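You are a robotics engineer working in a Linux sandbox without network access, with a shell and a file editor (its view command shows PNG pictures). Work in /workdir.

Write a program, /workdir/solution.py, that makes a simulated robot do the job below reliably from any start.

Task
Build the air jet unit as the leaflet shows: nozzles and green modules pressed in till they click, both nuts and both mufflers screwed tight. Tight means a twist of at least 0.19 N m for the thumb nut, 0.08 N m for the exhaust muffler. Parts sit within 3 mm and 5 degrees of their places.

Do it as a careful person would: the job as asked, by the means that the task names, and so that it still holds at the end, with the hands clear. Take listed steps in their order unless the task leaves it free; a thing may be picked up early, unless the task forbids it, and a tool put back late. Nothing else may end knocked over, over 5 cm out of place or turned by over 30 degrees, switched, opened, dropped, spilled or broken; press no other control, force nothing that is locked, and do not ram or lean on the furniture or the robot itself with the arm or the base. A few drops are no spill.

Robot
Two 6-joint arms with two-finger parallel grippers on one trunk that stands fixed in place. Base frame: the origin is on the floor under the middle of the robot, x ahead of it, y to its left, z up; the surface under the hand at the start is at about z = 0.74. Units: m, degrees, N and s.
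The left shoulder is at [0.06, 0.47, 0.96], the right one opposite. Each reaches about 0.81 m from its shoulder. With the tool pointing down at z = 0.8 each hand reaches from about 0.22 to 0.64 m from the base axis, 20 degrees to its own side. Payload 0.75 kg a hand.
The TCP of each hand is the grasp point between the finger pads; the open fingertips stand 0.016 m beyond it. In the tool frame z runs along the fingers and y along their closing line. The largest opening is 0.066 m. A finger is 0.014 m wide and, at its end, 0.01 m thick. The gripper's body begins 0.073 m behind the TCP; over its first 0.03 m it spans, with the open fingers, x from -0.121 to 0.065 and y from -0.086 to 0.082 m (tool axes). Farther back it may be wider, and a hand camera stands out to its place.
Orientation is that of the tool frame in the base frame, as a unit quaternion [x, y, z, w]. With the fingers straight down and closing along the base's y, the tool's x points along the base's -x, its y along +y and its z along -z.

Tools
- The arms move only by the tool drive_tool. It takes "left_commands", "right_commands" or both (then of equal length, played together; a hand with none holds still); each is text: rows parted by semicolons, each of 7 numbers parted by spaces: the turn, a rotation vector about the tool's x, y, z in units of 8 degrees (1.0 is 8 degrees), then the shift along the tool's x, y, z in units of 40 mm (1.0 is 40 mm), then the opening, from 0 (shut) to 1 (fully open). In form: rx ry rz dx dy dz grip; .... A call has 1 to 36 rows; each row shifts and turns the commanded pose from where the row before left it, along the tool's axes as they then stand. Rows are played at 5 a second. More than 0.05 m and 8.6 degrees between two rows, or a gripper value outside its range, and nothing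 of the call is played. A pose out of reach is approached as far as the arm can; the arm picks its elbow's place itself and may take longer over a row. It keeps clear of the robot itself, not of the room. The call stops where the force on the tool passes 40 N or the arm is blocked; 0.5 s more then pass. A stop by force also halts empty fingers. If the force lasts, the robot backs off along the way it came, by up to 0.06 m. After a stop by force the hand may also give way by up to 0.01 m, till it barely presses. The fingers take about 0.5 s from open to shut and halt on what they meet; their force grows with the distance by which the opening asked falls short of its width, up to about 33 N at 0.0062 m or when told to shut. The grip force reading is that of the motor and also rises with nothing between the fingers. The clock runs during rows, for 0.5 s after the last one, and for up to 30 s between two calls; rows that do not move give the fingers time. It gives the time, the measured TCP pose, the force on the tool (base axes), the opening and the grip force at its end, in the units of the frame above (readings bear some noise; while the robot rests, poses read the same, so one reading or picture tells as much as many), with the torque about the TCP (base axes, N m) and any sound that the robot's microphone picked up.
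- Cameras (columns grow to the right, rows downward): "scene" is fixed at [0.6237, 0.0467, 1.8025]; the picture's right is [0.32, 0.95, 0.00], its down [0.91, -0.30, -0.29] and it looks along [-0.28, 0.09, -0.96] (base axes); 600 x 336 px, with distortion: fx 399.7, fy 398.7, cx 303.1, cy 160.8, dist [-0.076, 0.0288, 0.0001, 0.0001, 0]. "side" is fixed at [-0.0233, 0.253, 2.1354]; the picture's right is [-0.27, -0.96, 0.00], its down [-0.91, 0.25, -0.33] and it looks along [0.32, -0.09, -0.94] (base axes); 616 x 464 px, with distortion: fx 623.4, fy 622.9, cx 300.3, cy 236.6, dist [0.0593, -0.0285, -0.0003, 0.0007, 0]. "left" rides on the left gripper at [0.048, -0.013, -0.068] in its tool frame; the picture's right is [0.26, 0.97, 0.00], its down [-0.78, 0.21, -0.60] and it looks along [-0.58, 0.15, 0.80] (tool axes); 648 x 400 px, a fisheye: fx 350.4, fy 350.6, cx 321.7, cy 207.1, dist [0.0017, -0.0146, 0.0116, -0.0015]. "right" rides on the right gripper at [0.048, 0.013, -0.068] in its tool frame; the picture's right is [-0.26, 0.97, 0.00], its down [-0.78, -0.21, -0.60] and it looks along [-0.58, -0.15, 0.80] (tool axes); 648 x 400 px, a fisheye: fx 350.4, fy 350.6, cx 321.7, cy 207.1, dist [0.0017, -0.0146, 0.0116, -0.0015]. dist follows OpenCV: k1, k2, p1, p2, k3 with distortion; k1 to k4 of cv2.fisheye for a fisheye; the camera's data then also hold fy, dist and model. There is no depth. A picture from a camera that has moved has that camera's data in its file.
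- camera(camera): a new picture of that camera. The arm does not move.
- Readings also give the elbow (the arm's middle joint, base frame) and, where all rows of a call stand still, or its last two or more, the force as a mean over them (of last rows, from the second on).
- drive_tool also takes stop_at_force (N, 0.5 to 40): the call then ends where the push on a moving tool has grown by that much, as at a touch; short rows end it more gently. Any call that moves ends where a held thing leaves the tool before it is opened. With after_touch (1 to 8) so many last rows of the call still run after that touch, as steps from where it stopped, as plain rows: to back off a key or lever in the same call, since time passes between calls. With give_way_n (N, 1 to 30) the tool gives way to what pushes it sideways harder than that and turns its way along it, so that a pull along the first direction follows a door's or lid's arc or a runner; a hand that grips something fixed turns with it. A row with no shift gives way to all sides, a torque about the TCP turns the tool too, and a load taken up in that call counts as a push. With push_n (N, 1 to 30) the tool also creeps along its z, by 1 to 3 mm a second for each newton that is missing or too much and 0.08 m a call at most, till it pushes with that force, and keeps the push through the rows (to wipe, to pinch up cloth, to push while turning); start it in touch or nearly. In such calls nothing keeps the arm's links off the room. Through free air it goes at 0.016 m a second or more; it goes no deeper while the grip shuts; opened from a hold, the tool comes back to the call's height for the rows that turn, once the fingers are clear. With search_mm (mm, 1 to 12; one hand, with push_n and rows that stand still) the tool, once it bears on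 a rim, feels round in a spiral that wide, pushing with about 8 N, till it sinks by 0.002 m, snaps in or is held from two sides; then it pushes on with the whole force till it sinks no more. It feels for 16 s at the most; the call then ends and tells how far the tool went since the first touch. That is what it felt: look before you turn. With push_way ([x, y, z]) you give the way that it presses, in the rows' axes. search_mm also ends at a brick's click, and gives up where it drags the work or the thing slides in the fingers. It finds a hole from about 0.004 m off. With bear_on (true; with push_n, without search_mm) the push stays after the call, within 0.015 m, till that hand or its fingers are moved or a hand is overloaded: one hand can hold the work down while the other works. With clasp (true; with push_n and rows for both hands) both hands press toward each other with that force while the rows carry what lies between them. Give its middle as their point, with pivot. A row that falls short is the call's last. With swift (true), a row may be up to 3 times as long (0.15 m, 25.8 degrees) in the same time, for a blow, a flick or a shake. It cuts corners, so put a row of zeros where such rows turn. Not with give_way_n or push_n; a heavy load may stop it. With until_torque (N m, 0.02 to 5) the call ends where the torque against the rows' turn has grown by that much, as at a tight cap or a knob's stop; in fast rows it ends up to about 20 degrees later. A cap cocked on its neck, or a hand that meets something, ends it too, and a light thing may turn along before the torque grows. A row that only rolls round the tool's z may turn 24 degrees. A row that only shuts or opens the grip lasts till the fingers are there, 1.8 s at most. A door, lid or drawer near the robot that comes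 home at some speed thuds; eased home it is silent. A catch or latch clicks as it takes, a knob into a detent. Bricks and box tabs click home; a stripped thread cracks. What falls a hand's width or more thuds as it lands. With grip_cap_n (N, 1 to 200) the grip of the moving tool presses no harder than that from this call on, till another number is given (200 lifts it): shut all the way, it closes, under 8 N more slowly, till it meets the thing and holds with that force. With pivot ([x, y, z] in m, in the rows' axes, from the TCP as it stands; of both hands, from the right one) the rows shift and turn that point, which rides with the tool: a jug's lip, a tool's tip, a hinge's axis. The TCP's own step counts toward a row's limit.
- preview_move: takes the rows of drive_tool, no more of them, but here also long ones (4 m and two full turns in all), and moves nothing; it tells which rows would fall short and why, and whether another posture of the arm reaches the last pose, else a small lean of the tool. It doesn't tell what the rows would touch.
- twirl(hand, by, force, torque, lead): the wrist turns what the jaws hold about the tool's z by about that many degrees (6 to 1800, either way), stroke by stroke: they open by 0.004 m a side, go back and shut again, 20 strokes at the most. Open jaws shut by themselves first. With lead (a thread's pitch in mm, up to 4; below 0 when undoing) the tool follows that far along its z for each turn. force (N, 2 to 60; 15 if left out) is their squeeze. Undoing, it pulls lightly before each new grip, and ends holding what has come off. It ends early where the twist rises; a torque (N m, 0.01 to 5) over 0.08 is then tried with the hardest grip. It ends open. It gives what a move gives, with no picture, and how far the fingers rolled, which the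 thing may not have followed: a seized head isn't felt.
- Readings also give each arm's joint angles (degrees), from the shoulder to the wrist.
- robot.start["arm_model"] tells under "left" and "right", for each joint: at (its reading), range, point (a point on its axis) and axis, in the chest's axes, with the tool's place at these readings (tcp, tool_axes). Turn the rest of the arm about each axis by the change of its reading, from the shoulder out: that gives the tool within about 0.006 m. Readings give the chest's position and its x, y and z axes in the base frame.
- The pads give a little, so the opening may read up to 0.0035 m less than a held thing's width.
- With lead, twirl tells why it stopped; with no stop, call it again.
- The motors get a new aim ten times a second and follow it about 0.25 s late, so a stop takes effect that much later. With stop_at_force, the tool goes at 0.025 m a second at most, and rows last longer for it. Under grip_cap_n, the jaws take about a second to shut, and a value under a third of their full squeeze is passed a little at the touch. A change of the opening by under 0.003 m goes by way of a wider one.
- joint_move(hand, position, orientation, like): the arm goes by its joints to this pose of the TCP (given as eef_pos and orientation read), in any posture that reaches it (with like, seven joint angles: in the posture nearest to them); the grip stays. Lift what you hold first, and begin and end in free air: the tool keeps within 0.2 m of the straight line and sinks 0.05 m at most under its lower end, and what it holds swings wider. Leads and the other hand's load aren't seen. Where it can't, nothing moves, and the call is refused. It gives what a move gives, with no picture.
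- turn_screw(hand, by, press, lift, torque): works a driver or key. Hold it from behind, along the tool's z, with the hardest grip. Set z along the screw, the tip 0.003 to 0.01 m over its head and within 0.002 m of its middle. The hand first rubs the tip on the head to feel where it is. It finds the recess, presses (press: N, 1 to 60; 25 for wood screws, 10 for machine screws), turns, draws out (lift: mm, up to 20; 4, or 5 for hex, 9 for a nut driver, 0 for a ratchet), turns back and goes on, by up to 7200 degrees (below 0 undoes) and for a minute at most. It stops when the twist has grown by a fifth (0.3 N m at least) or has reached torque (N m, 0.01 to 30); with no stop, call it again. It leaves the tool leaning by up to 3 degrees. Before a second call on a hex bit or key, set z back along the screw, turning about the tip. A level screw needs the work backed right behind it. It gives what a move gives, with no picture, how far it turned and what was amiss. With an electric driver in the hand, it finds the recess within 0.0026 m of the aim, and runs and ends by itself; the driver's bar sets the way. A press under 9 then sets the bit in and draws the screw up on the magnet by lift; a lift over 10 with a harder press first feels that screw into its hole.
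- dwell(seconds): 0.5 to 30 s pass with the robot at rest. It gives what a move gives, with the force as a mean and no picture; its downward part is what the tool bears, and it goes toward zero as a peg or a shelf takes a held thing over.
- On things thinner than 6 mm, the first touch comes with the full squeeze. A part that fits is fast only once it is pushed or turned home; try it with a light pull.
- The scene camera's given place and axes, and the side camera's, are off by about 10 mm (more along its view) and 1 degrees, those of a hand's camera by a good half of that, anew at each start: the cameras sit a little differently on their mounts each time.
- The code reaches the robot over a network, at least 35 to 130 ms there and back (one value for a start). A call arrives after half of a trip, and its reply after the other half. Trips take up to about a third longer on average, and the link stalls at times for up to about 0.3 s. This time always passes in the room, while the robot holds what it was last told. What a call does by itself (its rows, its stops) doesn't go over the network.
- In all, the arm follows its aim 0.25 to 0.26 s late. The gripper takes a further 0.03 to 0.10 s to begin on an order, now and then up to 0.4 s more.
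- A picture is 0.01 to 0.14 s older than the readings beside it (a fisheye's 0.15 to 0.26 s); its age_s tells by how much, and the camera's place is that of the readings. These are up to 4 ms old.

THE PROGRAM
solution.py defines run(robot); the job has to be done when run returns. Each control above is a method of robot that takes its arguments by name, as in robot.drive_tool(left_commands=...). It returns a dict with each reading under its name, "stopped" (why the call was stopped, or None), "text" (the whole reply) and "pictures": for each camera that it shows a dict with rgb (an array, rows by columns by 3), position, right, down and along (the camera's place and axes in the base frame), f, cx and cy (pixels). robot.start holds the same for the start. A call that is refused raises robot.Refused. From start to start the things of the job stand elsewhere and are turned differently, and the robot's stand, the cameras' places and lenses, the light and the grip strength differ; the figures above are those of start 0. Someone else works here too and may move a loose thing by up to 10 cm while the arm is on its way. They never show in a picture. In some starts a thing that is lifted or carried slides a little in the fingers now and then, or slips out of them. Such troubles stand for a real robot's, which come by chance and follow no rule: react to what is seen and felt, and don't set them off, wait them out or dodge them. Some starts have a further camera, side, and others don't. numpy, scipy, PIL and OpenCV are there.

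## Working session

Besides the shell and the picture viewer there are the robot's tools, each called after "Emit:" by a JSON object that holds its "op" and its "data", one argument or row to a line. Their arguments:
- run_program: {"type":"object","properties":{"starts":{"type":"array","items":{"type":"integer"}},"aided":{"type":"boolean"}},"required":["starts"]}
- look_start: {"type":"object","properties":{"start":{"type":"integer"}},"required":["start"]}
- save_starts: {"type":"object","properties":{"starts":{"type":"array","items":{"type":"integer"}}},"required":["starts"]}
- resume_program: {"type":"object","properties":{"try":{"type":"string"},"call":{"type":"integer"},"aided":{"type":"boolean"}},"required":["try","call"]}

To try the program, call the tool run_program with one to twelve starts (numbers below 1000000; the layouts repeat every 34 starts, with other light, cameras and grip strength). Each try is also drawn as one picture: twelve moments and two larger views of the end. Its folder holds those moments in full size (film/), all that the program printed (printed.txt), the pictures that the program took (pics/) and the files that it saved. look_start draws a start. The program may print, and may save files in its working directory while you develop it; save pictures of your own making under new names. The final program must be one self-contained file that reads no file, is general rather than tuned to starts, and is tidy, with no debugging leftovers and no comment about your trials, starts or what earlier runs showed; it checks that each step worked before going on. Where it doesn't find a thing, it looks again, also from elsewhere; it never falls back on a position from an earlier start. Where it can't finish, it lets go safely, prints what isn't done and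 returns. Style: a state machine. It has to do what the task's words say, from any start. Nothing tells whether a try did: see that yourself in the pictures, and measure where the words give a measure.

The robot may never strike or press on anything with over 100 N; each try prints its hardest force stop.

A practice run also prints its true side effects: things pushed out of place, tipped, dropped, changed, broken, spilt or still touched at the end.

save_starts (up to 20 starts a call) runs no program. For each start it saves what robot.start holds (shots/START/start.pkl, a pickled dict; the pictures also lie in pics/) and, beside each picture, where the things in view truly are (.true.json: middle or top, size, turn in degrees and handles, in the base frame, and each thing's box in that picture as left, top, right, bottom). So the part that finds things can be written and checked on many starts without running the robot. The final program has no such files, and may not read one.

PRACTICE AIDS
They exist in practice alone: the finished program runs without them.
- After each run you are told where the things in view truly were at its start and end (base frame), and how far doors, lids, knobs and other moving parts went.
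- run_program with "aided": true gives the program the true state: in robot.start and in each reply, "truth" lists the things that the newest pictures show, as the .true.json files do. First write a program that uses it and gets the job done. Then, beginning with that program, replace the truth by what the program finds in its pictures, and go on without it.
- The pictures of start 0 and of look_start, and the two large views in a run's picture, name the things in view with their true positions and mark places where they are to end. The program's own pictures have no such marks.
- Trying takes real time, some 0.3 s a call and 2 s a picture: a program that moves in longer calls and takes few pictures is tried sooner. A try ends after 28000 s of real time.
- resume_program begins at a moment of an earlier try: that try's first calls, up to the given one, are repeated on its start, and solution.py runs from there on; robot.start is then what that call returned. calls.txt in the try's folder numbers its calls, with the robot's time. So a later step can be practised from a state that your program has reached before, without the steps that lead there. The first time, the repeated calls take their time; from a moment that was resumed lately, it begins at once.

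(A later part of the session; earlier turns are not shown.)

```bash
cd /workdir; cat src/l_job.py
```

```text
from k_bench import *


# ------------------------------------------------------------------ the job

Task = namedtuple("Task", "action kind seat")
MOST_SETBACKS, MOST_STEPS, MOST_CLEARINGS = 8, 150, 4
SQUEEZE = {NUT.name: 200, MUFFLER.name: 24}


def leaflet():
    """The leaflet's steps. The nuts go down loosely, then tight by turns, so that the bar stays level."""
    tasks = []
    for kind in (NOZZLE, VALVE, BAR, NUT, MODULE, MUFFLER):
        seats = [seat for other, seat in UNIT_SEATS if other is kind]
        tasks += [Task("fit", kind, seat) for seat in seats]
        if kind is NUT:
            tasks += [Task("run down", kind, seat) for seat in seats[:1]]
            tasks += [Task("tighten", kind, seat) for seat in seats[::-1] + seats[1:]]
        elif kind is MUFFLER:
            tasks += [Task("tighten", kind, seat) for seat in seats[::-1]]
    return tasks


def holes_of(off):
    """Where, in mm, the holes of a bar lie that is so far off its seat."""
    return apply(off, [(x * MM, 0, 0) for x in STUDS]) / MM


class Job:
    """The state machine: each state does one step, checks it, and returns the next state."""

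    def __init__(self, robot):
        self.robot, self.bench, self.tasks = robot, Bench(robot), leaflet()
        self.unit = Thing(self.bench.belief, MANIFOLD, [])
        self.tray = Thing(self.bench.belief, TRAY, [Part(kind, at) for kind, at in TRAY_SEATS])
        self.ready, self.why, self.setbacks, self.steps = False, "it makes no headway", 0, 0
        self.arm, self.cleared, self.origin = self.bench.arms[0], [], flat(0.45, 0.1, TABLE)
        self.thing = self.part = self.grasp = self.twin = self.place = self.raking = None
        self.lost = self.fell = None

    def run(self):
        state = self.survey
        while state:
            self.steps += 1
            if self.setbacks > MOST_SETBACKS or self.steps > MOST_STEPS:
                state = self.give_up
            log("STATE", state.__name__, "call", self.robot.n, "t", self.robot.t, *([self.task.action, self.task.kind.name] if self.tasks else []))  # DEV
            try:
                state = state()
            except Exception as why:
                if not isinstance(why, Setback): import traceback; say(traceback.format_exc()[-700:])  # DEV
                say("SETBACK call", self.robot.n, state.__name__, why)  # DEV
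                self.why, self.setbacks = str(why), self.setbacks + 1
                state = None if state == self.give_up else self.recover

    @property
    def task(self):
        return self.tasks[0]

    def task_done(self):
        self.tasks.pop(0)
        self.setbacks = self.steps = 0
        return self.choose

    def route(self, toppled, but=None):
        kind, at = self.task.kind, self.unit.at()
        ledges = [at @ ledge for ledge in UNIT_LEDGES] if kind.name not in (VALVE.name, BAR.name) else []
        return Route(self.bench.arms, self.bench.room(but), kind, at @ self.task.seat, self.bench.stands() + ledges, toppled)

    def spare_parts(self, kind):
        return [(thing, part) for thing in self.bench.things for part in thing.parts if part.kind is kind and not part.seated]

    def seated_part(self, seat):
        return next(part for part in self.unit.parts if part.seated and norm((part.at - seat)[:2, 3]) < 4 * MM
                    and part.kind is self.task.kind)

    def height(self):
        """How far, in mm, the held part is above the place that it is brought to."""
        return (self.arm.load_at() - self.unit.at() @ self.place)[2, 3] / MM

    def holding_at(self, height):
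        """The tool's pose that holds the part so many mm above the place that it is brought to."""
        return raised(self.unit.at() @ self.place, height) @ inv(self.arm.load.at)

    def look_at_unit(self):
        """Sees the manifold and what the hand holds in one picture."""
        picture = self.bench.look(self.arm, self.unit)
        if picture is None:
            self.lost = self.unit
            raise Setback("the manifold is not where it was")
        if self.arm.load:
            observe_load(self.arm, picture, self.bench.bodies())
        return picture

    # -- getting to know the bench

    def survey(self):
        self.bench.things.clear()
        self.bench.look_down()
        for thing in (self.unit, self.tray):
            if not self.bench.find(thing):
                raise Setback("the %s was not found" % thing.kind.name)
        return self.calibrate

    def calibrate(self):
        if not self.bench.calibrate():
            raise Setback("the pictures of the manifold and the tray disagree")
        self.bench.register_overview()
        self.ready = True
        return self.take_stock

    def take_stock(self):
        for task in self.tasks:
            if task.action == "fit" and not any(task.kind is kind for kind, _ in TRAY_SEATS):
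                self.bench.find(Thing(self.bench.belief, task.kind))
        dump(self)  # DEV
        return self.choose

    def search(self):
        """Looks for a thing that has been moved, or for one more part of the kind that is due."""
        thing, last = (self.lost, self.lost.at()) if self.lost else (Thing(self.bench.belief, self.task.kind), None)
        self.lost = None
        if self.bench.find(thing, last):
            return self.carry if self.arm.load else self.retrieve if self.fell is not None else self.choose
        if not thing.single:
            raise Setback("the %s was not found" % thing.kind.name)
        self.fell = self.origin if last is None else last
        return self.retrieve

    def retrieve(self):
        """Looks for a part that has fallen or toppled."""
        last, self.fell = self.fell, None
        if not self.bench.find_fallen(self.task.kind, last, self.origin):
            raise Setback("the %s was not found" % self.task.kind.name)
        return self.choose

    def mislaid(self, why):
        """Gives up the place of the chosen part, so that it is searched for."""
        self.fell = self.origin = self.thing.at() @ self.part.at
        self.bench.forget(self.thing, self.part)
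        return Setback(why % self.part.kind.name)

    # -- taking a part

    def choose(self):
        if not self.tasks:
            return self.inspect
        if self.task.action in ("run down", "tighten"):
            return self.screw
        spares = self.spare_parts(self.task.kind)
        if self.task.action == "clear":
            spares = [pair for pair in spares if pair[1] is self.cleared[-1]]
        if not spares:
            return self.task_done() if self.task.action == "clear" else self.search
        plans, shoulder = [], self.bench.arms[0].shoulder
        for thing, part in sorted(spares, key=lambda pair: (pair[0] is not self.unit, upright(pair[1].at),
                                                            norm((pair[0].at() @ pair[1].at)[:3, 3] - shoulder))):
            route = self.route(not upright(part.at), but=part)
            plans.append((*route.pick(thing.at() @ part.at), thing, part))
            if plans[-1][0] < (8 if thing is self.unit or not upright(part.at) else 4):
                break
        price, self.arm, self.grasp, self.twin, self.thing, self.part = min(plans, key=lambda plan: plan[0])
        log("   pick", price, self.arm.name, "tilt", tilt_of(self.grasp.at) / DEG, "across", self.grasp.across, self.gripping()[:3, 3] / MM)  # DEV
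        if self.task.kind is BAR and price > 3 and self.thing.single and self.setbacks < 4:
            ways = (way for arm in self.bench.arms for way in rakes(arm, route, self.thing.at() @ self.part.at))
            self.raking = min(ways, key=lambda way: way.price, default=None)
            if self.raking and self.raking.price < price:
                return self.rake
        return self.approach if price < np.inf else self.make_room

    def make_room(self):
        """Has the nearest neighbour of a part that no hand can take set aside first."""
        if self.task.action == "clear":
            self.tasks.pop(0)
            return self.choose
        middle = apply(self.thing.at() @ self.part.at, middle_of(self.part.kind))
        others = [(norm(apply(thing.at() @ part.at, middle_of(part.kind)) - middle), part) for thing in self.bench.things
                  for part in thing.parts if not part.seated and part is not self.part and part not in self.cleared]
        distance, part = min(others, key=lambda pair: pair[0], default=(np.inf, None))
        if distance > 0.06 or len(self.cleared) >= MOST_CLEARINGS:
            raise Setback("no hand can take a " + self.task.kind.name)
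        self.cleared.append(part)
        self.tasks.insert(0, Task("clear", part.kind, [seat for kind, seat in UNIT_SEATS if kind is part.kind][-1]))
        return self.choose

    def rake(self):
        """Draws the bar nearer with shut fingers."""
        _, arm, start, end, leaves = self.raking
        self.arm, planned = arm, self.thing.at()
        arm.set_opening(0)
        self.bench.travel(arm, raised(end, 40))
        self.lost = self.thing
        if self.bench.look(arm, self.thing) is None or norm((self.thing.at() - planned)[:2, 3]) > 6 * MM:
            raise Setback("the bar is not where it was")
        arm.move(raised(start, 40), raised(start, 40), raised(start, 2), stride=0.012, stop_at_force=18)
        arm.settle(start, within=(4, 1.5, 5), tries=3)
        arm.go(end, stride=0.005, stop_at_force=15, free=False)
        arm.move(raised(shifted(arm.tool(), unit((start - end)[:3, 3]) * 0.01), 10), raised(arm.tool(), 40), stride=0.012)
        self.lost = Thing(self.bench.belief, BAR)
        self.lost.put(leaves, 10, 5)
        self.bench.forget(self.thing, self.part)
        self.setbacks += 1
        return self.search

    def gripping(self):
        return self.thing.at() @ self.part.at @ self.twin @ self.grasp.at

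    def approach(self):
        arm, planned = self.arm, self.gripping()
        arm.set_opening(self.grasp.across + PICK_PLAY)
        self.bench.travel(arm, raised(planned, 35))
        picture, standing = self.bench.look(arm, self.thing), upright(self.part.at)
        if picture is None:
            if self.thing.single and not standing:
                raise self.mislaid("the %s is not where it was")
            self.lost = self.thing
            raise Setback("the %s is not where it was" % self.thing.kind.name)
        if not self.thing.single:
            spread = spread_of((0.7, 0.7, 0.2), (0.5, 0.5, 2)) if standing else spread_of((2, 2, 0.3), (0.5, 0.5, 4))
            seen = observe_part(arm, picture, self.part.kind, self.thing.at() @ self.part.at, self.bench.bodies(but=self.part), spread)
            if seen is not None:
                self.part.at = inv(self.thing.at()) @ seen
            elif not standing:
                raise self.mislaid("the %s is not where it was")
        moved = step_of(inv(planned) @ self.gripping())
        return self.choose if norm(moved[:3]) > 6 * MM or norm(moved[3:]) > 6 * DEG else self.grip

    def grip(self):
        arm, part, target = self.arm, self.part, self.gripping()
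        if norm(arm.miss(target)[:2]) > 2.5 * MM:
            arm.move(raised(target, 30))
        arm.move(raised(target, 1), stride=0.012, stop_at_force=18)
        arm.settle(target, within=(1.2, 1.3, 1.5))
        self.bench.overview_fresh = False
        if not arm.shut_on(self.grasp.across):
            raise self.mislaid("the fingers did not get the %s")
        self.origin = self.thing.at() @ part.at
        at = inv(arm.tool()) @ self.origin @ self.twin
        at = shifted(at, [0, apply(inv(self.grasp.at) - at, middle_of(part.kind))[1], 0])
        arm.load = Load(part.kind, at, at)
        self.bench.forget(self.thing, part)
        arm.snapped, self.place = False, self.task.seat
        if self.in_mouth():
            self.place = min((self.place @ twin for twin in twins_of(part.kind)), key=lambda at: abs(yaw_of(inv(self.unit.at() @ at) @ arm.load_at())))
            return self.sink_bar if part.kind is BAR else self.sink
        return self.lift

    def lift(self):
        arm, start = self.arm, self.arm.tool()
        arm.move(raised(start, 4), raised(start, 8), raised(start, 12), raised(start, 16), raised(start, 45), rest=2)
        observe_load(arm, arm.shoot(), self.bench.bodies())
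        return self.carry

    def carry(self):
        arm, grasp = self.arm, self.grasp
        slid = step_of(grasp.at @ arm.load.at)
        if norm(slid[:3]) > 3 * MM or norm(slid[3:]) > 5 * DEG:
            log("   slid", slid / np.repeat([MM, DEG], 3))  # DEV
            grasp = self.grasp = grasp._replace(at=inv(arm.load.at))
        price, place, final = self.route(tilt_of(grasp.at) > 45 * DEG).drop(arm, grasp, aside=self.task.action == "clear")
        log("   drop", price, place[:3, 3] / MM, final)  # DEV
        if price == np.inf:
            raise Setback("there is no place for the " + arm.load.kind.name)
        self.place = inv(self.unit.at()) @ place
        return self.align if final else self.set_down

    # -- putting it down

    def lower(self, floor):
        """Lowers the held part in short stages, till it bears on something or is down at that height."""
        arm, aim = self.arm, self.height()
        while self.height() > floor + 1:
            aim = min(aim - 1.5, max(aim - 4.5, floor - 1))
            arm.go(raised(arm.tool(), aim - self.height()), stride=0.0025, free=False)
            log("   lower", aim, self.height(), arm.force)  # DEV
            if self.height() - aim > (1.5 if arm.force[2] > 5 else 7):
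                break

    def let_go(self):
        arm = self.arm
        arm.open_to(self.grasp.across + DROP_PLAY + 2)
        arm.move(raised(arm.tool(), 40), stride=0.012, rest=2)

    def set_down(self):
        arm, kind = self.arm, self.task.kind
        self.bench.travel(arm, self.holding_at(20))
        if upright(self.place) and self.place[2, 3] > 0.01:
            self.look_at_unit()
        else:
            observe_load(arm, arm.shoot(), self.bench.bodies())
        arm.move(self.holding_at(5), stride=0.005, stop_at_force=18)
        arm.settle(self.holding_at(4), arm.load.at[:3, 3], within=(2, 1.5, 3), tries=4)
        self.lower(-2)
        place, held = self.unit.at() @ self.place, arm.load_at()
        if self.height() > 3.5:
            self.bench.avoided.append(Body([rod(0, 0, 0, 30, 50, None)], flat(*place[:2, 3], TABLE)))
            raise Setback("something is in the way of the " + kind.name)
        self.let_go()
        self.thing = self.bench.adopt(kind, flat(*held[:2, 3], place[2, 3], yaw_of(held @ inv(place))) @ pose(turn=place[:3, :3]))
        self.part = self.thing.parts[-1]
        if self.thing.single and self.bench.look(arm, self.thing) is None:
            raise self.mislaid("the %s did not stay where it was put")
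        return self.choose

    def align(self):
        arm, rim = self.arm, self.task.kind.rim
        self.bench.travel(arm, self.holding_at(rim + 12))
        self.look_at_unit()
        arm.move(self.holding_at(rim + 3), stride=0.005)
        within = (0.6 if self.task.kind.fastening in ("pins", "studs") else 0.9, 1.8, 0.2 if self.task.kind is BAR else 1.0)
        for _ in range(3):
            arm.settle(self.holding_at(rim + 2.5), arm.load.at[:3, 3], within)
            arm.drive([STILL])
            self.look_at_unit()
            miss = arm.miss(self.holding_at(rim + 2.5), arm.load.at[:3, 3])
            log("   aligned", miss / np.repeat([MM, DEG], 3))  # DEV
            if norm(miss[:2]) < (within[0] + 0.4) * MM and abs(miss[5]) < 1.5 * within[2] * DEG:
                break
        arm.snapped = False
        return self.sink_bar if self.task.kind is BAR else self.sink

    def press(self, force, search=None):
        """Pushes the held part straight down, feeling for the mouth within so many mm."""
        way = [float(v) for v in -self.arm.tool()[2, :3]]
        self.arm.drive([STILL] * (3 if search else 10), push_n=force, push_way=way, **({"search_mm": search} if search else {}))
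        log("   pressed", force, self.height())  # DEV

    def off_place(self):
        """The held part's pose, counted from the place that it is brought to."""
        return inv(self.unit.at() @ self.place) @ self.arm.load_at()

    def in_mouth(self):
        """Whether the held part has entered its seat."""
        off = inv(self.unit.at() @ self.task.seat) @ self.arm.load_at()
        if self.task.kind is BAR:
            return abs(off[0, 3]) < 8 * MM and (np.abs(holes_of(off)[:, 1:]) < (4, 16)).all()
        return upright(off) and norm(off[:2, 3]) < 4 * MM and off[2, 3] / MM < self.task.kind.entry + 3

    def glance(self):
        """Corrects the places of the manifold and of the held part, if a picture shows them."""
        picture = self.bench.look(self.arm, self.unit)
        if picture:
            observe_load(self.arm, picture, self.bench.bodies())
        log("   sunk", step_of(self.off_place()) / np.repeat([MM, DEG], 3))  # DEV

    def check_entry(self):
        self.glance()
        if not self.in_mouth():
            raise Setback("the %s did not go into its seat" % self.task.kind.name)

    def sink(self):
        kind = self.task.kind
        self.lower(kind.entry - 2)
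        if kind.fastening == "click":
            return self.click
        for search in (3, 4):
            if self.height() > kind.entry + 0.4 * min(kind.rim - kind.entry, 6):
                self.press(7, search)
                self.lower(kind.entry - 2)
        self.check_entry()
        return self.start_thread if kind.fastening == "thread" else self.release

    def rub(self, *offsets):
        """Slides the held bar, under a light push, through these offsets (mm) along and across its place."""
        start, frame = self.holding_at(self.height() - 3), (self.unit.at() @ self.place)[:3, :2]
        self.arm.go(*(shifted(start, frame @ offset * MM) for offset in offsets), stride=0.0008, free=False)
        log("   rubbed", self.height(), self.arm.force)  # DEV

    def sink_bar(self):
        """Gets the bar onto both studs: slid along while it lies on both, swung round once one end is on."""
        arm = self.arm
        for attempt in range(8):
            self.lower(12.5)
            self.glance()
            holes, aside = holes_of(self.off_place()), (0, 1, -1, 2, -2)[attempt % 5]
            low, high = holes[np.argsort(holes[:, 2])]
            if high[2] < 17.5 or abs(low[1]) > 6:
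                break
            arm.relax()
            if low[2] > 16:
                self.rub(*((x, 0.6 * aside) for x in (0, -3 - attempt, 3 + attempt, 0)))
            else:
                stud = self.unit.at() @ self.place @ spot(low[0], 0, 0)
                swing = spot(0, 0, 0, (aside - high[1] + low[1] / 2) / (high[0] - low[0]) / DEG)
                target = raised(stud @ swing @ inv(stud) @ arm.tool(), 26 - high[2])
                arm.go(raised(arm.tool(), 26 - high[2]), stride=0.002, free=False)
                arm.settle(target, arm.load.at[:3, 3], (0.8, 2.5, 0.2), tries=3)
        if not self.in_mouth():
            raise Setback("the bar did not go onto its studs")
        return self.bed_bar

    def bed_bar(self):
        """Gets the bar past the shoulders of the posts, by rubbing it to and fro across them."""
        for attempt in range(6):
            self.lower(-2)
            self.glance()
            if holes_of(self.off_place())[:, 2].max() < 4:
                break
            self.arm.relax()
            ways = [3.5 * np.array([math.sin(angle), math.cos(angle)]) for angle in np.array([0, 90]) * DEG + attempt * 0.6]
            self.rub(ways[0], -ways[0], ways[1], -ways[1], (0, 0))
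        return self.release

    def click(self):
        for force, search in ((20, 3), (28, 3), (30, None)):
            if not self.arm.snapped:
                self.press(force, search)
            if self.arm.snapped:
                break
            self.check_entry()
        return self.release

    def start_thread(self):
        """Gives the part a first turn before it is let go."""
        arm, at = self.arm, self.unit.at() @ self.place
        last = max((last for first, last in arcs(arm, self.bench.room(), at, self.grasp) if first == 0), default=0)
        if last:
            self.turn(min(last, 320), until_torque=0.1)
        return self.release

    def release(self):
        self.let_go()
        return self.review

    def review(self):
        """Looks whether the part is in its seat; if it only stands there, it is the next to be taken."""
        kind, seat = self.task.kind, self.task.seat
        expected = raised(seat, kind.entry if kind.fastening == "thread" else 0)
        seen = self.see_seated(kind, expected)
        if seen is None:
            self.bench.view(self.arm, (self.unit.at() @ seat)[:3, 3], 0.125, roll=50)
            seen = self.see_seated(kind, expected)
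        snapped = kind.fastening == "click" and self.arm.snapped
        self.fell = self.unit.at() @ seat if seen is None and not snapped else None
        if self.fell is not None:
            raise Setback("the %s is not in its seat" % kind.name)
        part = Part(kind, seen)
        self.unit.parts.append(part)
        if not snapped and not self.in_place(seen, expected, 1.5 if kind.fastening == "click" else 3, 2 if kind is BAR else 5):
            raise Setback("the %s is not down in its seat" % kind.name)
        part.at, part.seated = expected, True
        return self.task_done()

    def see_seated(self, kind, expected, but=None):
        """The pose on the manifold in which a new picture shows a part, or None."""
        picture = self.look_at_unit()
        for lift in (0, 5, 10):
            seen = observe_part(self.arm, picture, kind, self.unit.at() @ raised(expected, lift),
                                self.bench.bodies(but=but), spread_of((1, 1, 2), (2, 2, 1.5)))
            if seen is not None:
                return inv(self.unit.at()) @ seen
        return None

    @staticmethod
    def in_place(at, seat, above=3, lean=5):
        off = inv(seat) @ at
        return norm(off[:2, 3]) < 3 * MM and off[2, 3] < above * MM and lean_of(off) < lean * DEG

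    # -- screwing

    def turn(self, by, **options):
        """Turns the hand clockwise about the seat's axis, by so many degrees; False if it is stopped."""
        arm, tool = self.arm, self.arm.tool()
        if tilt_of(self.grasp.at) < 4 * DEG:
            count = math.ceil(abs(by) / 24)
            options = options if by > 0 else {}
            return arm.drive([np.r_[0, 0, 0, 0, 0, by / count * DEG]] * count, **options)
        axis, count = pose((self.unit.at() @ self.task.seat)[:3, 3]), math.ceil(abs(by) / 6)
        return arm.go(*(axis @ spot(0, 0, 0, -by * (k + 1) / count) @ inv(axis) @ tool for k in range(count)), free=False)

    def stroke(self, length):
        """One clockwise stroke, slow once the twist rises: how far it went and the most twist that it met."""
        arm, kind, upright = self.arm, self.task.kind, tilt_of(self.grasp.at) < 4 * DEG
        done, most, creep = 0, 0.0, 0
        while done < length - 3 and most < kind.twist + 0.17:
            before = yaw_of(arm.tool() @ inv(self.grasp.at))
            by = min(length - done, 4 if creep else 10 if done == 0 else 360 if upright else 25)
            free = self.turn(by, **({"until_torque": kind.twist / 2} if by > 10 else {}))
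            done += by if free else max(1, (before - yaw_of(arm.tool() @ inv(self.grasp.at)) + 0.2) % (2 * math.pi) / DEG - 11)
            most = max(most, arm.twist)
            creep = 8 if not free or arm.twist > 0.15 else max(creep - 1, 0)
            log("     turn", by, done, free, "twist", arm.twist, arm.force)  # DEV
        return done, most

    def screw(self):
        kind, seat, part = self.task.kind, self.task.seat, self.seated_part(self.task.seat)
        arm, self.grasp, first, last = plan_strokes(self.bench.arms, self.bench.room(but=part), kind, self.unit.at() @ seat)
        log("   strokes", arm.name, tilt_of(self.grasp.at) / DEG, first, last)  # DEV
        self.arm, opening = arm, self.grasp.across + 10

        def start():
            return self.unit.at() @ part.at @ spot(0, 0, 0, -first) @ self.grasp.at

        arm.set_opening(opening)
        self.bench.travel(arm, raised(start(), 30))
        self.look_at_unit()
        arm.move(raised(start(), 1), stride=0.012, stop_at_force=18)
        self.look_at_unit()
        turns, firm = 0.0, 0
        while True:
            arm.settle(start(), apply(inv(self.grasp.at), (0, 0, (kind.tips + 6) * MM)), within=(1.0, 1.5, 8), tries=4)
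            if not arm.shut_on(self.grasp.across, grip_cap_n=SQUEEZE[kind.name]):
                raise Setback("the fingers did not get the " + kind.name)
            done, most = self.stroke(last - first)
            arm.set_opening(opening)
            arm.drive([STILL] * 2, grip_cap_n=200)
            turns, firm = turns + done / 360, firm + (most > kind.twist + 0.11)
            height = max((part.at - seat)[2, 3] / MM - done / 360, 0)
            part.at = raised(seat, height)
            log("   stroke", done, most, "turns", turns, "height", height)  # DEV
            if most >= kind.twist + 0.17 or firm > 1 or (self.task.action == "run down" and height < 1.6):
                break
            if turns > kind.entry + 6:
                raise Setback("the %s does not get tight" % kind.name)
            self.turn(-done)
        arm.move(raised(arm.tool(), 25), stride=0.012, rest=2)
        seen = self.see_seated(kind, part.at, but=part)
        if self.task.action == "tighten":
            if seen is None or not self.in_place(seen, seat):
                raise Setback("the %s is not down in its seat" % kind.name)
            part.at = seat
        return self.task_done()

    # -- troubles and the end

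    def recover(self):
        """Frees the hand upward, and takes the job up again where it stands."""
        arm, seating = self.arm, False
        if arm.load and arm.width < 4 * MM:
            self.fell, arm.load = arm.load_at(), None
            seating = norm((self.fell - self.unit.at() @ self.task.seat)[:3, 3]) < 0.04
        elif arm.load and self.in_mouth():
            return self.release
        if not arm.load and arm.grip < 0.1:
            arm.set_opening(max(arm.width / MM, self.grasp.across if self.grasp else 0) + 10)
            arm.drive([STILL] * 2, grip_cap_n=200)
        arm.move(shifted(arm.tool(), UP * max(TRANSIT - arm.tool()[2, 3], 0)), stride=0.012, rest=2)
        if not self.ready:
            return self.survey
        if self.lost or arm.load:
            return self.search if self.lost else self.carry
        return self.review if seating else self.choose if self.fell is None else self.retrieve

    def inspect(self):
        """A last look at every seat."""
        self.arm = arm = self.bench.arms[0]
        arm.set_opening(66)
        unseen = list(self.unit.parts)
        for x, roll in ((-75, 0), (0, 0), (75, 0), (75, 90), (-75, 90), (-75, -90), (75, -90)):
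            picture = self.bench.view(arm, apply(self.unit.at(), (x * MM, 0, 0)), 0.15, roll)
            if not observe(arm, picture, self.unit):
                continue
            for part in list(unseen):
                at = self.unit.at() @ part.at
                seen = observe_part(arm, picture, part.kind, at, self.bench.bodies(but=part), spread_of(1, 1.5))
                if seen is not None and self.in_place(seen, at):
                    unseen.remove(part)
            if not unseen:
                break
        for part in unseen:
            print("Not seen in its seat at the end: a", part.kind.name)
        return self.finish

    def finish(self):
        for arm in self.bench.arms:
            self.bench.park(arm)
        return None

    def give_up(self):
        """Says what is left, puts down what the hand holds, and clears the bench."""
        print("Stopped, since %s. Not done: %s." % (self.why, ", ".join("%s %s" % (t.action, t.kind.name) for t in self.tasks)))
        arm = self.arm
        if arm.load:
            arm.go(shifted(arm.tool(), UP * (TABLE - arm.load_at()[2, 3])), stride=0.005, stop_at_force=10)
            arm.open_to(self.grasp.across + 10)
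        return self.finish() if arm.go(shifted(arm.tool(), UP * 0.06), stride=0.012) else None


def run(robot):
    robot = Spy(robot)  # DEV
    robot.Refused = robot.r.Refused  # DEV
    job = Job(robot)  # DEV
    job.run()  # DEV
    return say("END calls", robot.n, "t", robot.t, "pics", COUNT[0], "left", len(job.tasks))  # DEV
    Job(robot).run()
```

```bash
cd /workdir; cat src/head.txt src/_dev.py src/a_geom.py src/b_vision.py
```

```text
"""Builds the air jet unit: nozzles, valves, clamp bar, thumb nuts, driver modules, mufflers.

The parts are found by their colours and placed by laying their known shapes on the hand cameras' pictures.
The same fits tell the arms' joint errors. A part that the seating hand can't reach is passed on by way of the table.
"""
import pickle, time, os
import numpy as np, cv2
DATA = []
np.set_printoptions(suppress=True, linewidth=200)
LOG = {}
def log(*a):
    if 'f' not in LOG: LOG['f'] = open('log.txt', 'w')
    print(*[np.round(x, 2) if isinstance(x, (np.ndarray, float, np.floating)) else x for x in a], file=LOG['f'], flush=True)
def say(*a):
    log(*a); print(*[np.round(x, 2) if isinstance(x, (np.ndarray, float, np.floating)) else x for x in a], flush=True)
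def extra(reply):
    return ' | '.join(l for l in reply['text'].split('\n') if l and not l.startswith(('left_', 'right_', 'chest', 't:', 'left joints', 'right joints', 'truth')))
COUNT = [0]
def overlay(picture, tag, scale=1.0):
    im = np.clip(picture.rgb[..., ::-1] * 255, 0, 255).astype(np.uint8)
    if scale != 1: im = cv2.resize(im, None, fx=scale, fy=scale, interpolation=cv2.INTER_CUBIC)
    im = np.ascontiguousarray(im)
    for pixels, good in picture.marks:
        for u, k in zip(pixels, good):
            cv2.circle(im, tuple(int(v) for v in ((u + .5) * scale - .5) * 16), 12, (0, 255, 0) if k else (255, 0, 255), -1, cv2.LINE_AA, 4)
    if tag: cv2.imwrite('o%03d_%s.jpg' % (getattr(picture, 'number', 0), tag), im, [1, 85])
    return im
class Spy:
    """Counts calls and keeps what is needed to look at the pictures offline."""
    def __init__(s, robot): s.r, s.start, s.n, s.t, s.truth = robot, robot.start, 0, 0, None
    def __getattr__(s, name):
        f = getattr(s.r, name)
        def call(**k):
            r = f(**k); s.n += 1; s.t = r.get('t', s.t); s.truth = r.get('truth', s.truth)
            if 'heard' in r['text']: log('      [%d]' % s.n, [l for l in r['text'].split('\n') if 'heard' in l])
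            return r
        return call
SHOTS = []
def shot(arm, picture):
    if SHOTS: overlay(SHOTS.pop(), 'p')
    COUNT[0] += 1; picture.number = COUNT[0]; SHOTS.append(picture)
    log('   pic', picture.number, 'call', arm.robot.n if hasattr(arm.robot, 'n') else 0, arm.name)
def dump(job):
    b = job.bench
    pickle.dump(dict(overview=b.overview.__dict__, error=b.overview_error, known=b.known, things=[(t.kind.name, t.at()) for t in b.things]), open('bench.pkl', 'wb'))
from _dev import *  # DEV
import itertools
import math
from collections import namedtuple

import cv2
import numpy as np
from scipy.spatial.transform import Rotation

MM = 1e-3
DEG = math.pi / 180
UP = np.array([0.0, 0.0, 1.0])


# ------------------------------------------------------------------ poses

def pose(at=(0, 0, 0), turn=None):
    """A 4 x 4 pose from a place and a rotation matrix."""
    T = np.eye(4)
    T[:3, 3] = at
    if turn is not None:
        T[:3, :3] = turn
    return T


def spin(vector):
    return cv2.Rodrigues(np.asarray(vector, float))[0]


def spin_vector(R):
    return Rotation.from_matrix(R[:3, :3]).as_rotvec()


def flat(x=0.0, y=0.0, z=0.0, yaw=0.0):
    return pose((x, y, z), spin(UP * yaw))


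def inv(T):
    return pose(-T[:3, :3].T @ T[:3, 3], T[:3, :3].T)


def apply(T, points):
    return np.asarray(points, float) @ T[:3, :3].T + T[:3, 3]


def nudge(step):
    """The pose of a small step: three shifts, then a rotation vector."""
    return pose(step[:3], spin(step[3:]))


def step_of(T):
    return np.r_[T[:3, 3], spin_vector(T)]


def shifted(T, by):
    return pose(by) @ T


def yaw_of(T):
    return math.atan2(T[1, 0] - T[0, 1], T[0, 0] + T[1, 1])


def lean_of(T):
    return math.acos(np.clip(T[2, 2], -1, 1))


def upright(T):
    return lean_of(T) < 10 * DEG


def wrap(angle, period=2 * math.pi):
    return (angle + period / 2) % period - period / 2


def unit(v):
    return v / (np.linalg.norm(v, axis=-1, keepdims=True) + 1e-12)


def norm(v):
    return float(np.linalg.norm(v))


# ----------------------------------------------------------------- solids

class Solid:
    """A convex solid spanned between two polygons, with points along its edges."""

    def __init__(self, low, high, paint, traced=True):
        low, high = np.array(low, float), np.array(high, float)
        n = len(low)
        nxt = np.roll(np.arange(n), -1)
        self.paint, self.traced = paint, traced
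        self.corners = np.vstack([low, high])
        self.middle = self.corners.mean(0)
        self.radius = np.linalg.norm(self.corners - self.middle, axis=1).max()
        caps = [np.cross(ring - ring.mean(0), ring[nxt] - ring.mean(0)).sum(0) for ring in (low, high)]
        normals = unit(1e6 * np.vstack([np.cross(high[nxt] - low, high - low[nxt]), caps]))
        on_face = np.vstack([(low + high + low[nxt] + high[nxt]) / 4, low.mean(0), high.mean(0)])
        normals *= np.sign(((on_face - self.middle) * normals).sum(1))[:, None]
        self.normals, self.offsets = normals, (on_face * normals).sum(1)
        edges = []
        for i, j in enumerate(nxt):
            edges += [(low[i], low[j], i, n), (high[i], high[j], i, n + 1), (low[j], high[j], i, j)]
        points, ways, faces = [], [], []
        for a, b, face, other in edges:
            length = norm(b - a)
            if length > 0.2 * MM:
                count = math.ceil(length / (1.2 * MM))
                points += [a + (b - a) * (k + 0.5) / count for k in range(count)]
                ways += [(b - a) / length] * count
                faces += [(face, other)] * count
        self.points, self.ways, self.faces = np.array(points), np.array(ways), np.array(faces)

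    def outline(self, eye):
        """Points of the silhouette seen from eye, with their tangents and outward directions."""
        facing = self.normals @ eye > self.offsets
        keep = facing[self.faces[:, 0]] != facing[self.faces[:, 1]]
        return self.points[keep], self.ways[keep], self.normals[self.faces[keep]].sum(1)

    def hit(self, eye, rays):
        """How far each ray runs till it enters the solid; inf where it misses."""
        depth = np.full(len(rays), np.inf)
        to = self.middle - eye
        near = np.flatnonzero(to @ to - (rays @ to) ** 2 < self.radius ** 2)
        if len(near):
            slope = rays[near] @ self.normals.T
            t = (self.offsets - self.normals @ eye) / np.where(np.abs(slope) < 1e-12, 1e-12, slope)
            enter = np.where(slope < 0, t, -np.inf).max(1)
            leave = np.where(slope >= 0, t, np.inf).min(1)
            depth[near] = np.where((enter < leave) & (enter > 0), enter, np.inf)
        return depth

    def distance(self, points):
        """A lower bound of each point's distance from the solid, below zero inside."""
        return (points @ self.normals.T - self.offsets).max(1)


def box(x, y, z0, z1, size_x, size_y, paint, traced=True):
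    """A box, given in millimetres."""
    ring = np.array([[-1, -1], [1, -1], [1, 1], [-1, 1]]) * [size_x / 2, size_y / 2] + [x, y]
    return Solid(np.c_[ring, [z0] * 4] * MM, np.c_[ring, [z1] * 4] * MM, paint, traced)


def rod(x, y, z0, z1, across, paint, top=None, traced=True):
    """An upright cylinder, or a cone where the top's diameter is given, in millimetres."""
    angles = np.arange(20) * math.pi / 10
    ring = np.c_[np.cos(angles), np.sin(angles)] * 0.504
    return Solid(np.c_[ring * across + [x, y], [z0] * 20] * MM,
                 np.c_[ring * (top or across) + [x, y], [z1] * 20] * MM, paint, traced)


def dot(x, y, z, across, paint, traced=True):
    return rod(x, y, z, z + 0.05, across, paint, traced=traced)
from a_geom import *


# --------------------------------------------------------------- pictures

PAINTS = {name: np.array(rgb) for name, rgb in dict(
    grey=(0.60, 0.60, 0.60), dark=(0.20, 0.20, 0.20), white=(0.68, 0.68, 0.68),
    brass=(0.55, 0.42, 0.15), orange=(0.58, 0.28, 0.14), red=(0.66, 0.24, 0.22),
    green=(0.20, 0.50, 0.28), blue=(0.20, 0.34, 0.60), finger=(0.18, 0.18, 0.18)).items()}


def contrast(inside, outside):
    """Colour weights under which the step from one paint to the other measures 1."""
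    step = PAINTS[inside] - PAINTS.get(outside, PAINTS[inside])
    hue = step - step.mean()
    if norm(step) < 0.2:
        return np.zeros(3)
    weights = hue + step.mean() * (0.1 if norm(hue) > 0.1 else 1.0)
    return weights / (weights @ step)


CONTRAST = np.array([[contrast(a, b) for b in [*PAINTS, None]] for a in PAINTS])
BRIGHTNESS = np.array([rgb.mean() for rgb in PAINTS.values()])
PAINT_INDEX = {name: k for k, name in enumerate([*PAINTS, None])}


class Picture:
    """One picture, balanced so that the table is a neutral grey, with its lens."""

    def __init__(self, shot):
        rgb = shot["rgb"].astype(np.float32)
        few = rgb[::4, ::4].reshape(-1, 3)
        level = few.mean(1)
        plain = (np.ptp(few, axis=1) < 0.3 * level) & (level > 0.55 * np.percentile(level, 90)) & (level < 240)
        grey = np.median(few[plain] if plain.sum() > 50 else few, axis=0)
        self.rgb = rgb * (0.6 / np.maximum(grey, 20)).astype(np.float32)
        self.size = np.array(rgb.shape[1::-1])
        self.marks = []  # DEV
        self.focal = np.array([shot["f"], shot.get("fy", shot["f"])])
        self.centre = np.array([shot["cx"], shot["cy"]])
        self.fisheye = shot.get("model") == "fisheye"
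        dist = np.r_[np.ravel(shot.get("dist", [])), np.zeros(5)]
        self.bend = dist[:4] if self.fisheye else np.r_[dist[:2], dist[4], 0]
        self.given = pose(shot["position"], np.c_[shot["right"], shot["down"], shot["along"]])
        self.given[:3, :3] = Rotation.from_matrix(self.given[:3, :3]).as_matrix()

    def stretch(self, r):
        s = np.minimum(r * r, 2.0)
        return 1 + s * (self.bend[0] + s * (self.bend[1] + s * (self.bend[2] + s * self.bend[3])))

    def project(self, points):
        """Pixels of points given in the camera's frame."""
        off = np.hypot(points[..., 0], points[..., 1]) + 1e-12
        r = np.arctan2(off, points[..., 2]) if self.fisheye else off / np.maximum(points[..., 2], 1e-3)
        return points[..., :2] * (r * self.stretch(r) / off)[..., None] * self.focal + self.centre

    def rays(self, pixels):
        """Unit rays, in the camera's frame, through pixels."""
        q = (np.asarray(pixels, float) - self.centre) / self.focal
        seen = np.linalg.norm(q, axis=-1) + 1e-12
        r = seen
        for _ in range(4):
            r = seen / self.stretch(r)
        angle = r if self.fisheye else np.arctan(r)
        return np.concatenate([q * (np.sin(angle) / seen)[..., None], np.cos(angle)[..., None]], -1)

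    def inside(self, pixels, margin=3):
        return ((pixels >= margin) & (pixels <= self.size - 1 - margin)).all(-1)

    def sample(self, pixels):
        """Colours at an array of pixels with two leading dimensions."""
        return cv2.remap(self.rgb, pixels.astype(np.float32), None, cv2.INTER_LINEAR, borderMode=cv2.BORDER_REPLICATE)

    def slopes(self, blur):
        """Colour gradients at that blur, scaled so that a clean step of 1 measures about 1."""
        soft = cv2.GaussianBlur(self.rgb, (0, 0), blur)
        gain = 2.5 * math.hypot(blur, 1.2) / 8
        return np.dstack([cv2.Sobel(soft, -1, 1, 0), cv2.Sobel(soft, -1, 0, 1)]) * gain


Body = namedtuple("Body", "solids at")
Fit = namedtuple("Fit", "step spread score count")


def first_hits(bodies, eye, rays):
    """For each ray the depth and the paint of what it meets first, the table by default."""
    depth = np.full(len(rays), np.inf)
    paint = np.full(len(rays), PAINT_INDEX["grey"])
    for solids, at in bodies:
        local_eye, local_rays = apply(inv(at), eye), rays @ at[:3, :3]
        for solid in solids:
            d = solid.hit(local_eye, local_rays)
            nearer = d < depth
            depth[nearer], paint[nearer] = d[nearer], PAINT_INDEX[solid.paint]
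    return depth, paint


class Outline:
    """The colour edges that some bodies should show in a picture, once moved by a step about a pivot."""

    def __init__(self, picture, camera, bodies, others, pivot, step, gap=3.0):
        self.picture, self.pivot = picture, inv(camera) @ pivot
        move = pivot @ nudge(step) @ inv(pivot)
        bodies = [Body(solids, move @ at) for solids, at in bodies]
        eye = camera[:3, 3]
        found = [(np.zeros((0, 3)),) * 3 + (np.zeros(0, int),)]
        for solids, at in bodies:
            local_eye = apply(inv(at), eye)
            for solid in solids:
                if solid.traced:
                    p, way, out = solid.outline(local_eye)
                    found.append((apply(at, p), way @ at[:3, :3].T, out @ at[:3, :3].T,
                                  np.full(len(p), PAINT_INDEX[solid.paint])))
        points, ways, outs, paints = (np.concatenate(part) for part in zip(*found))
        pixels, ahead, outside = (picture.project(apply(inv(camera), points + d * 1e-4)) for d in (0, ways, outs))
        normals = unit(ahead - pixels)[:, ::-1] * [1, -1]
        normals *= np.sign(((outside - pixels) * normals).sum(1))[:, None]
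        keep = np.flatnonzero(picture.inside(pixels, 4))
        cell = (np.floor(pixels[keep] / gap) @ [1, 1000] * 10 + paints[keep]) * 2 + (normals[keep] @ [0.6, 0.8] > 0)
        keep = keep[np.unique(cell, return_index=True)[1]]
        points, pixels, normals, paints = points[keep], pixels[keep], normals[keep], paints[keep]
        probes = np.vstack([pixels - normals * 1.2, pixels + normals * 0.5, pixels + normals * 2.5])
        depth, paint = first_hits([*bodies, *others], eye, picture.rays(probes) @ camera[:3, :3].T)
        depth, paint = depth.reshape(3, -1), paint.reshape(3, -1)
        far = np.linalg.norm(points - eye, axis=1)
        weights = CONTRAST[paints, paint[1]]
        keep = ((paint[0] == paints) & (paint[1] == paint[2]) & (depth.min(0) > far - 12 * MM)
                & (depth[1] > far - 1.5 * MM) & weights.any(1))
        self.points = apply(inv(move @ pivot), points[keep])
        self.normals, self.weights = normals[keep], weights[keep]
        self.brightness = (BRIGHTNESS[paints[keep]] + BRIGHTNESS[paint[1, keep]]) / 2

    def pixels(self, step):
        return self.picture.project(apply(self.pivot @ nudge(step), self.points))

    def linear(self, step):
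        """The pixels after a step, and their derivatives by that step."""
        at = [self.pixels(step + d) for d in np.vstack([np.zeros(6), np.eye(6) * 1e-5])]
        return at[0], np.stack([(a - at[0]) * 1e5 for a in at[1:]], -1)

    def scan(self, step, spread):
        """The best step on a grid of those shifts along x and y and turns about z that the spread allows."""
        some = slice(None, None, max(1, len(self.points) // 160))
        probe = (self.normals[some, :, None] * self.weights[some, None, :]).reshape(-1, 6).astype(np.float32)
        slope = np.abs(self.linear(step)[1][some])
        sigma = np.sqrt(np.diag(spread))
        reach, turn = 2.5 * sigma[:2].max(), 2.5 * sigma[5]
        per_metre = np.median(slope[:, :, :2].max((1, 2)))
        per_radian = np.percentile(slope[:, :, 5].max(1), 80)
        if max(reach * per_metre, turn * per_radian) < 6:
            return step
        blur = max(1.5, reach * per_metre / 16)
        slopes = self.picture.slopes(blur)
        shifts = np.linspace(-reach, reach, 2 * math.ceil(reach * per_metre / blur / 1.3) + 1)
        turns = np.linspace(-turn, turn, 2 * min(10, int(turn * per_radian / blur / 2 + 0.5)) + 1)
        grid = np.stack(np.meshgrid(shifts, shifts, [0.0]), -1).reshape(-1, 3)
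        best = (-np.inf, step)
        for yaw in turns - turns.mean():
            turned = step + [0, 0, 0, 0, 0, yaw]
            pixels = self.picture.project(apply(self.pivot, apply(nudge(turned), self.points[some]) + grid[:, None]))
            u, v = np.moveaxis(np.clip(np.rint(pixels), 0, self.picture.size - 1).astype(int), -1, 0)
            strength = -np.einsum("hnk,nk->hn", slopes[v, u], probe) * self.picture.inside(pixels)
            score = np.clip(strength, -0.2, 0.6).mean(1)
            score -= 0.004 * (((grid / sigma[:3]) ** 2).sum(1) + (yaw / sigma[5]) ** 2)
            k = score.argmax()
            if score[k] > best[0]:
                best = (score[k], turned + np.r_[grid[k], 0, 0, 0])
        return best[1]

    def edges(self, step, reach):
        """Along each normal: how far off the likeliest edge lies, how strong it is, and how a step moves it."""
        pixels, slope = self.linear(step)
        run = np.arange(-reach - 2.0, reach + 2.01, 0.5)
        line = pixels[:, None] + self.normals[:, None] * run[:, None]
        side = (self.normals[:, ::-1] * [1, -1])[:, None]
        colours = sum(self.picture.sample(line + side * k) for k in (-1, 0, 1)) / 3
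        shadow = np.clip(colours.mean((1, 2)) / self.brightness, 0.35, 1.0)
        level = np.einsum("nsk,nk->ns", colours, self.weights / shadow[:, None])
        drop = (level[:, :-6] + level[:, 1:-5] - level[:, 5:-1] - level[:, 6:]) * 0.7
        run = run[3:-3]
        mid = drop[:, 1:-1]
        peaks = np.where((mid >= drop[:, :-2]) & (mid > drop[:, 2:]), mid, 0)
        k = (np.minimum(peaks, 1.0) * np.exp(-0.5 * (run[1:-1] / reach) ** 2)).argmax(1)
        rows = np.arange(len(k))
        before, peak, after = drop[rows, k], drop[rows, k + 1], drop[rows, k + 2]
        fine = np.clip(0.5 * (after - before) / np.maximum(2 * peak - before - after, 1e-6), -1, 1)
        strength = peaks[rows, k] * self.picture.inside(pixels)
        return run[k + 1] + 0.5 * fine, strength, np.einsum("nk,nkj->nj", self.normals, slope)


def weakest_share(ways, found):
    """The share of the edges that were found, among those that face the worst way: a bar's sides alone don't place it."""
    some, every = (rows.T @ rows + 2 * np.eye(3) for rows in (ways[found], ways))
    return np.linalg.eigvals(np.linalg.solve(every, some)).real.min()


def match(picture, camera, bodies, others, pivot, spread, start=np.zeros(6), search=True):
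    """The step about the pivot that lays the bodies best on the picture; spread is its covariance beforehand."""
    step, prior = np.array(start, float), np.linalg.inv(spread)
    traced_at = None
    for reach in (0, 8, 5, 3, 2.5) if search else (5, 3, 2.5):
        if traced_at is None or np.abs(outline.pixels(step) - outline.pixels(traced_at)).max() > 6:
            outline, traced_at = Outline(picture, camera, bodies, others, pivot, step), step
        if len(outline.points) < 8:
            return Fit(step, spread, 0.0, 0)
        if not reach:
            step = outline.scan(step, spread)
            continue
        offset, strength, slope = outline.edges(step, reach)
        trust = np.clip((strength - 0.12) / 0.4, 0, 1)
        change = np.zeros(6)
        for scale in (1.0, 0.6, 0.4, 0.3, 0.3):
            weight = trust / (1 + ((offset - slope @ change) / (scale * reach)) ** 2) ** 2 / 2
            known = slope.T @ (slope * weight[:, None]) + prior
            change = np.linalg.solve(known, slope.T @ (weight * offset) - prior @ step)
        step = step + change
    good = (np.abs(offset - slope @ change) < 1.3) & (strength > 0.2)
    picture.marks.append((outline.pixels(step), good))  # DEV
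    share = min(good.mean(), 2 * weakest_share(unit(slope[:, :3]), good))
    return Fit(step, np.linalg.inv(known), float(share), int(good.sum()))


def spread_of(shift, turn):
    """A step's covariance from its likely shifts (mm) and turns (degrees), one or three of each."""
    return np.diag(np.r_[np.broadcast_to(shift, 3) * MM, np.broadcast_to(turn, 3) * DEG] ** 2)
```

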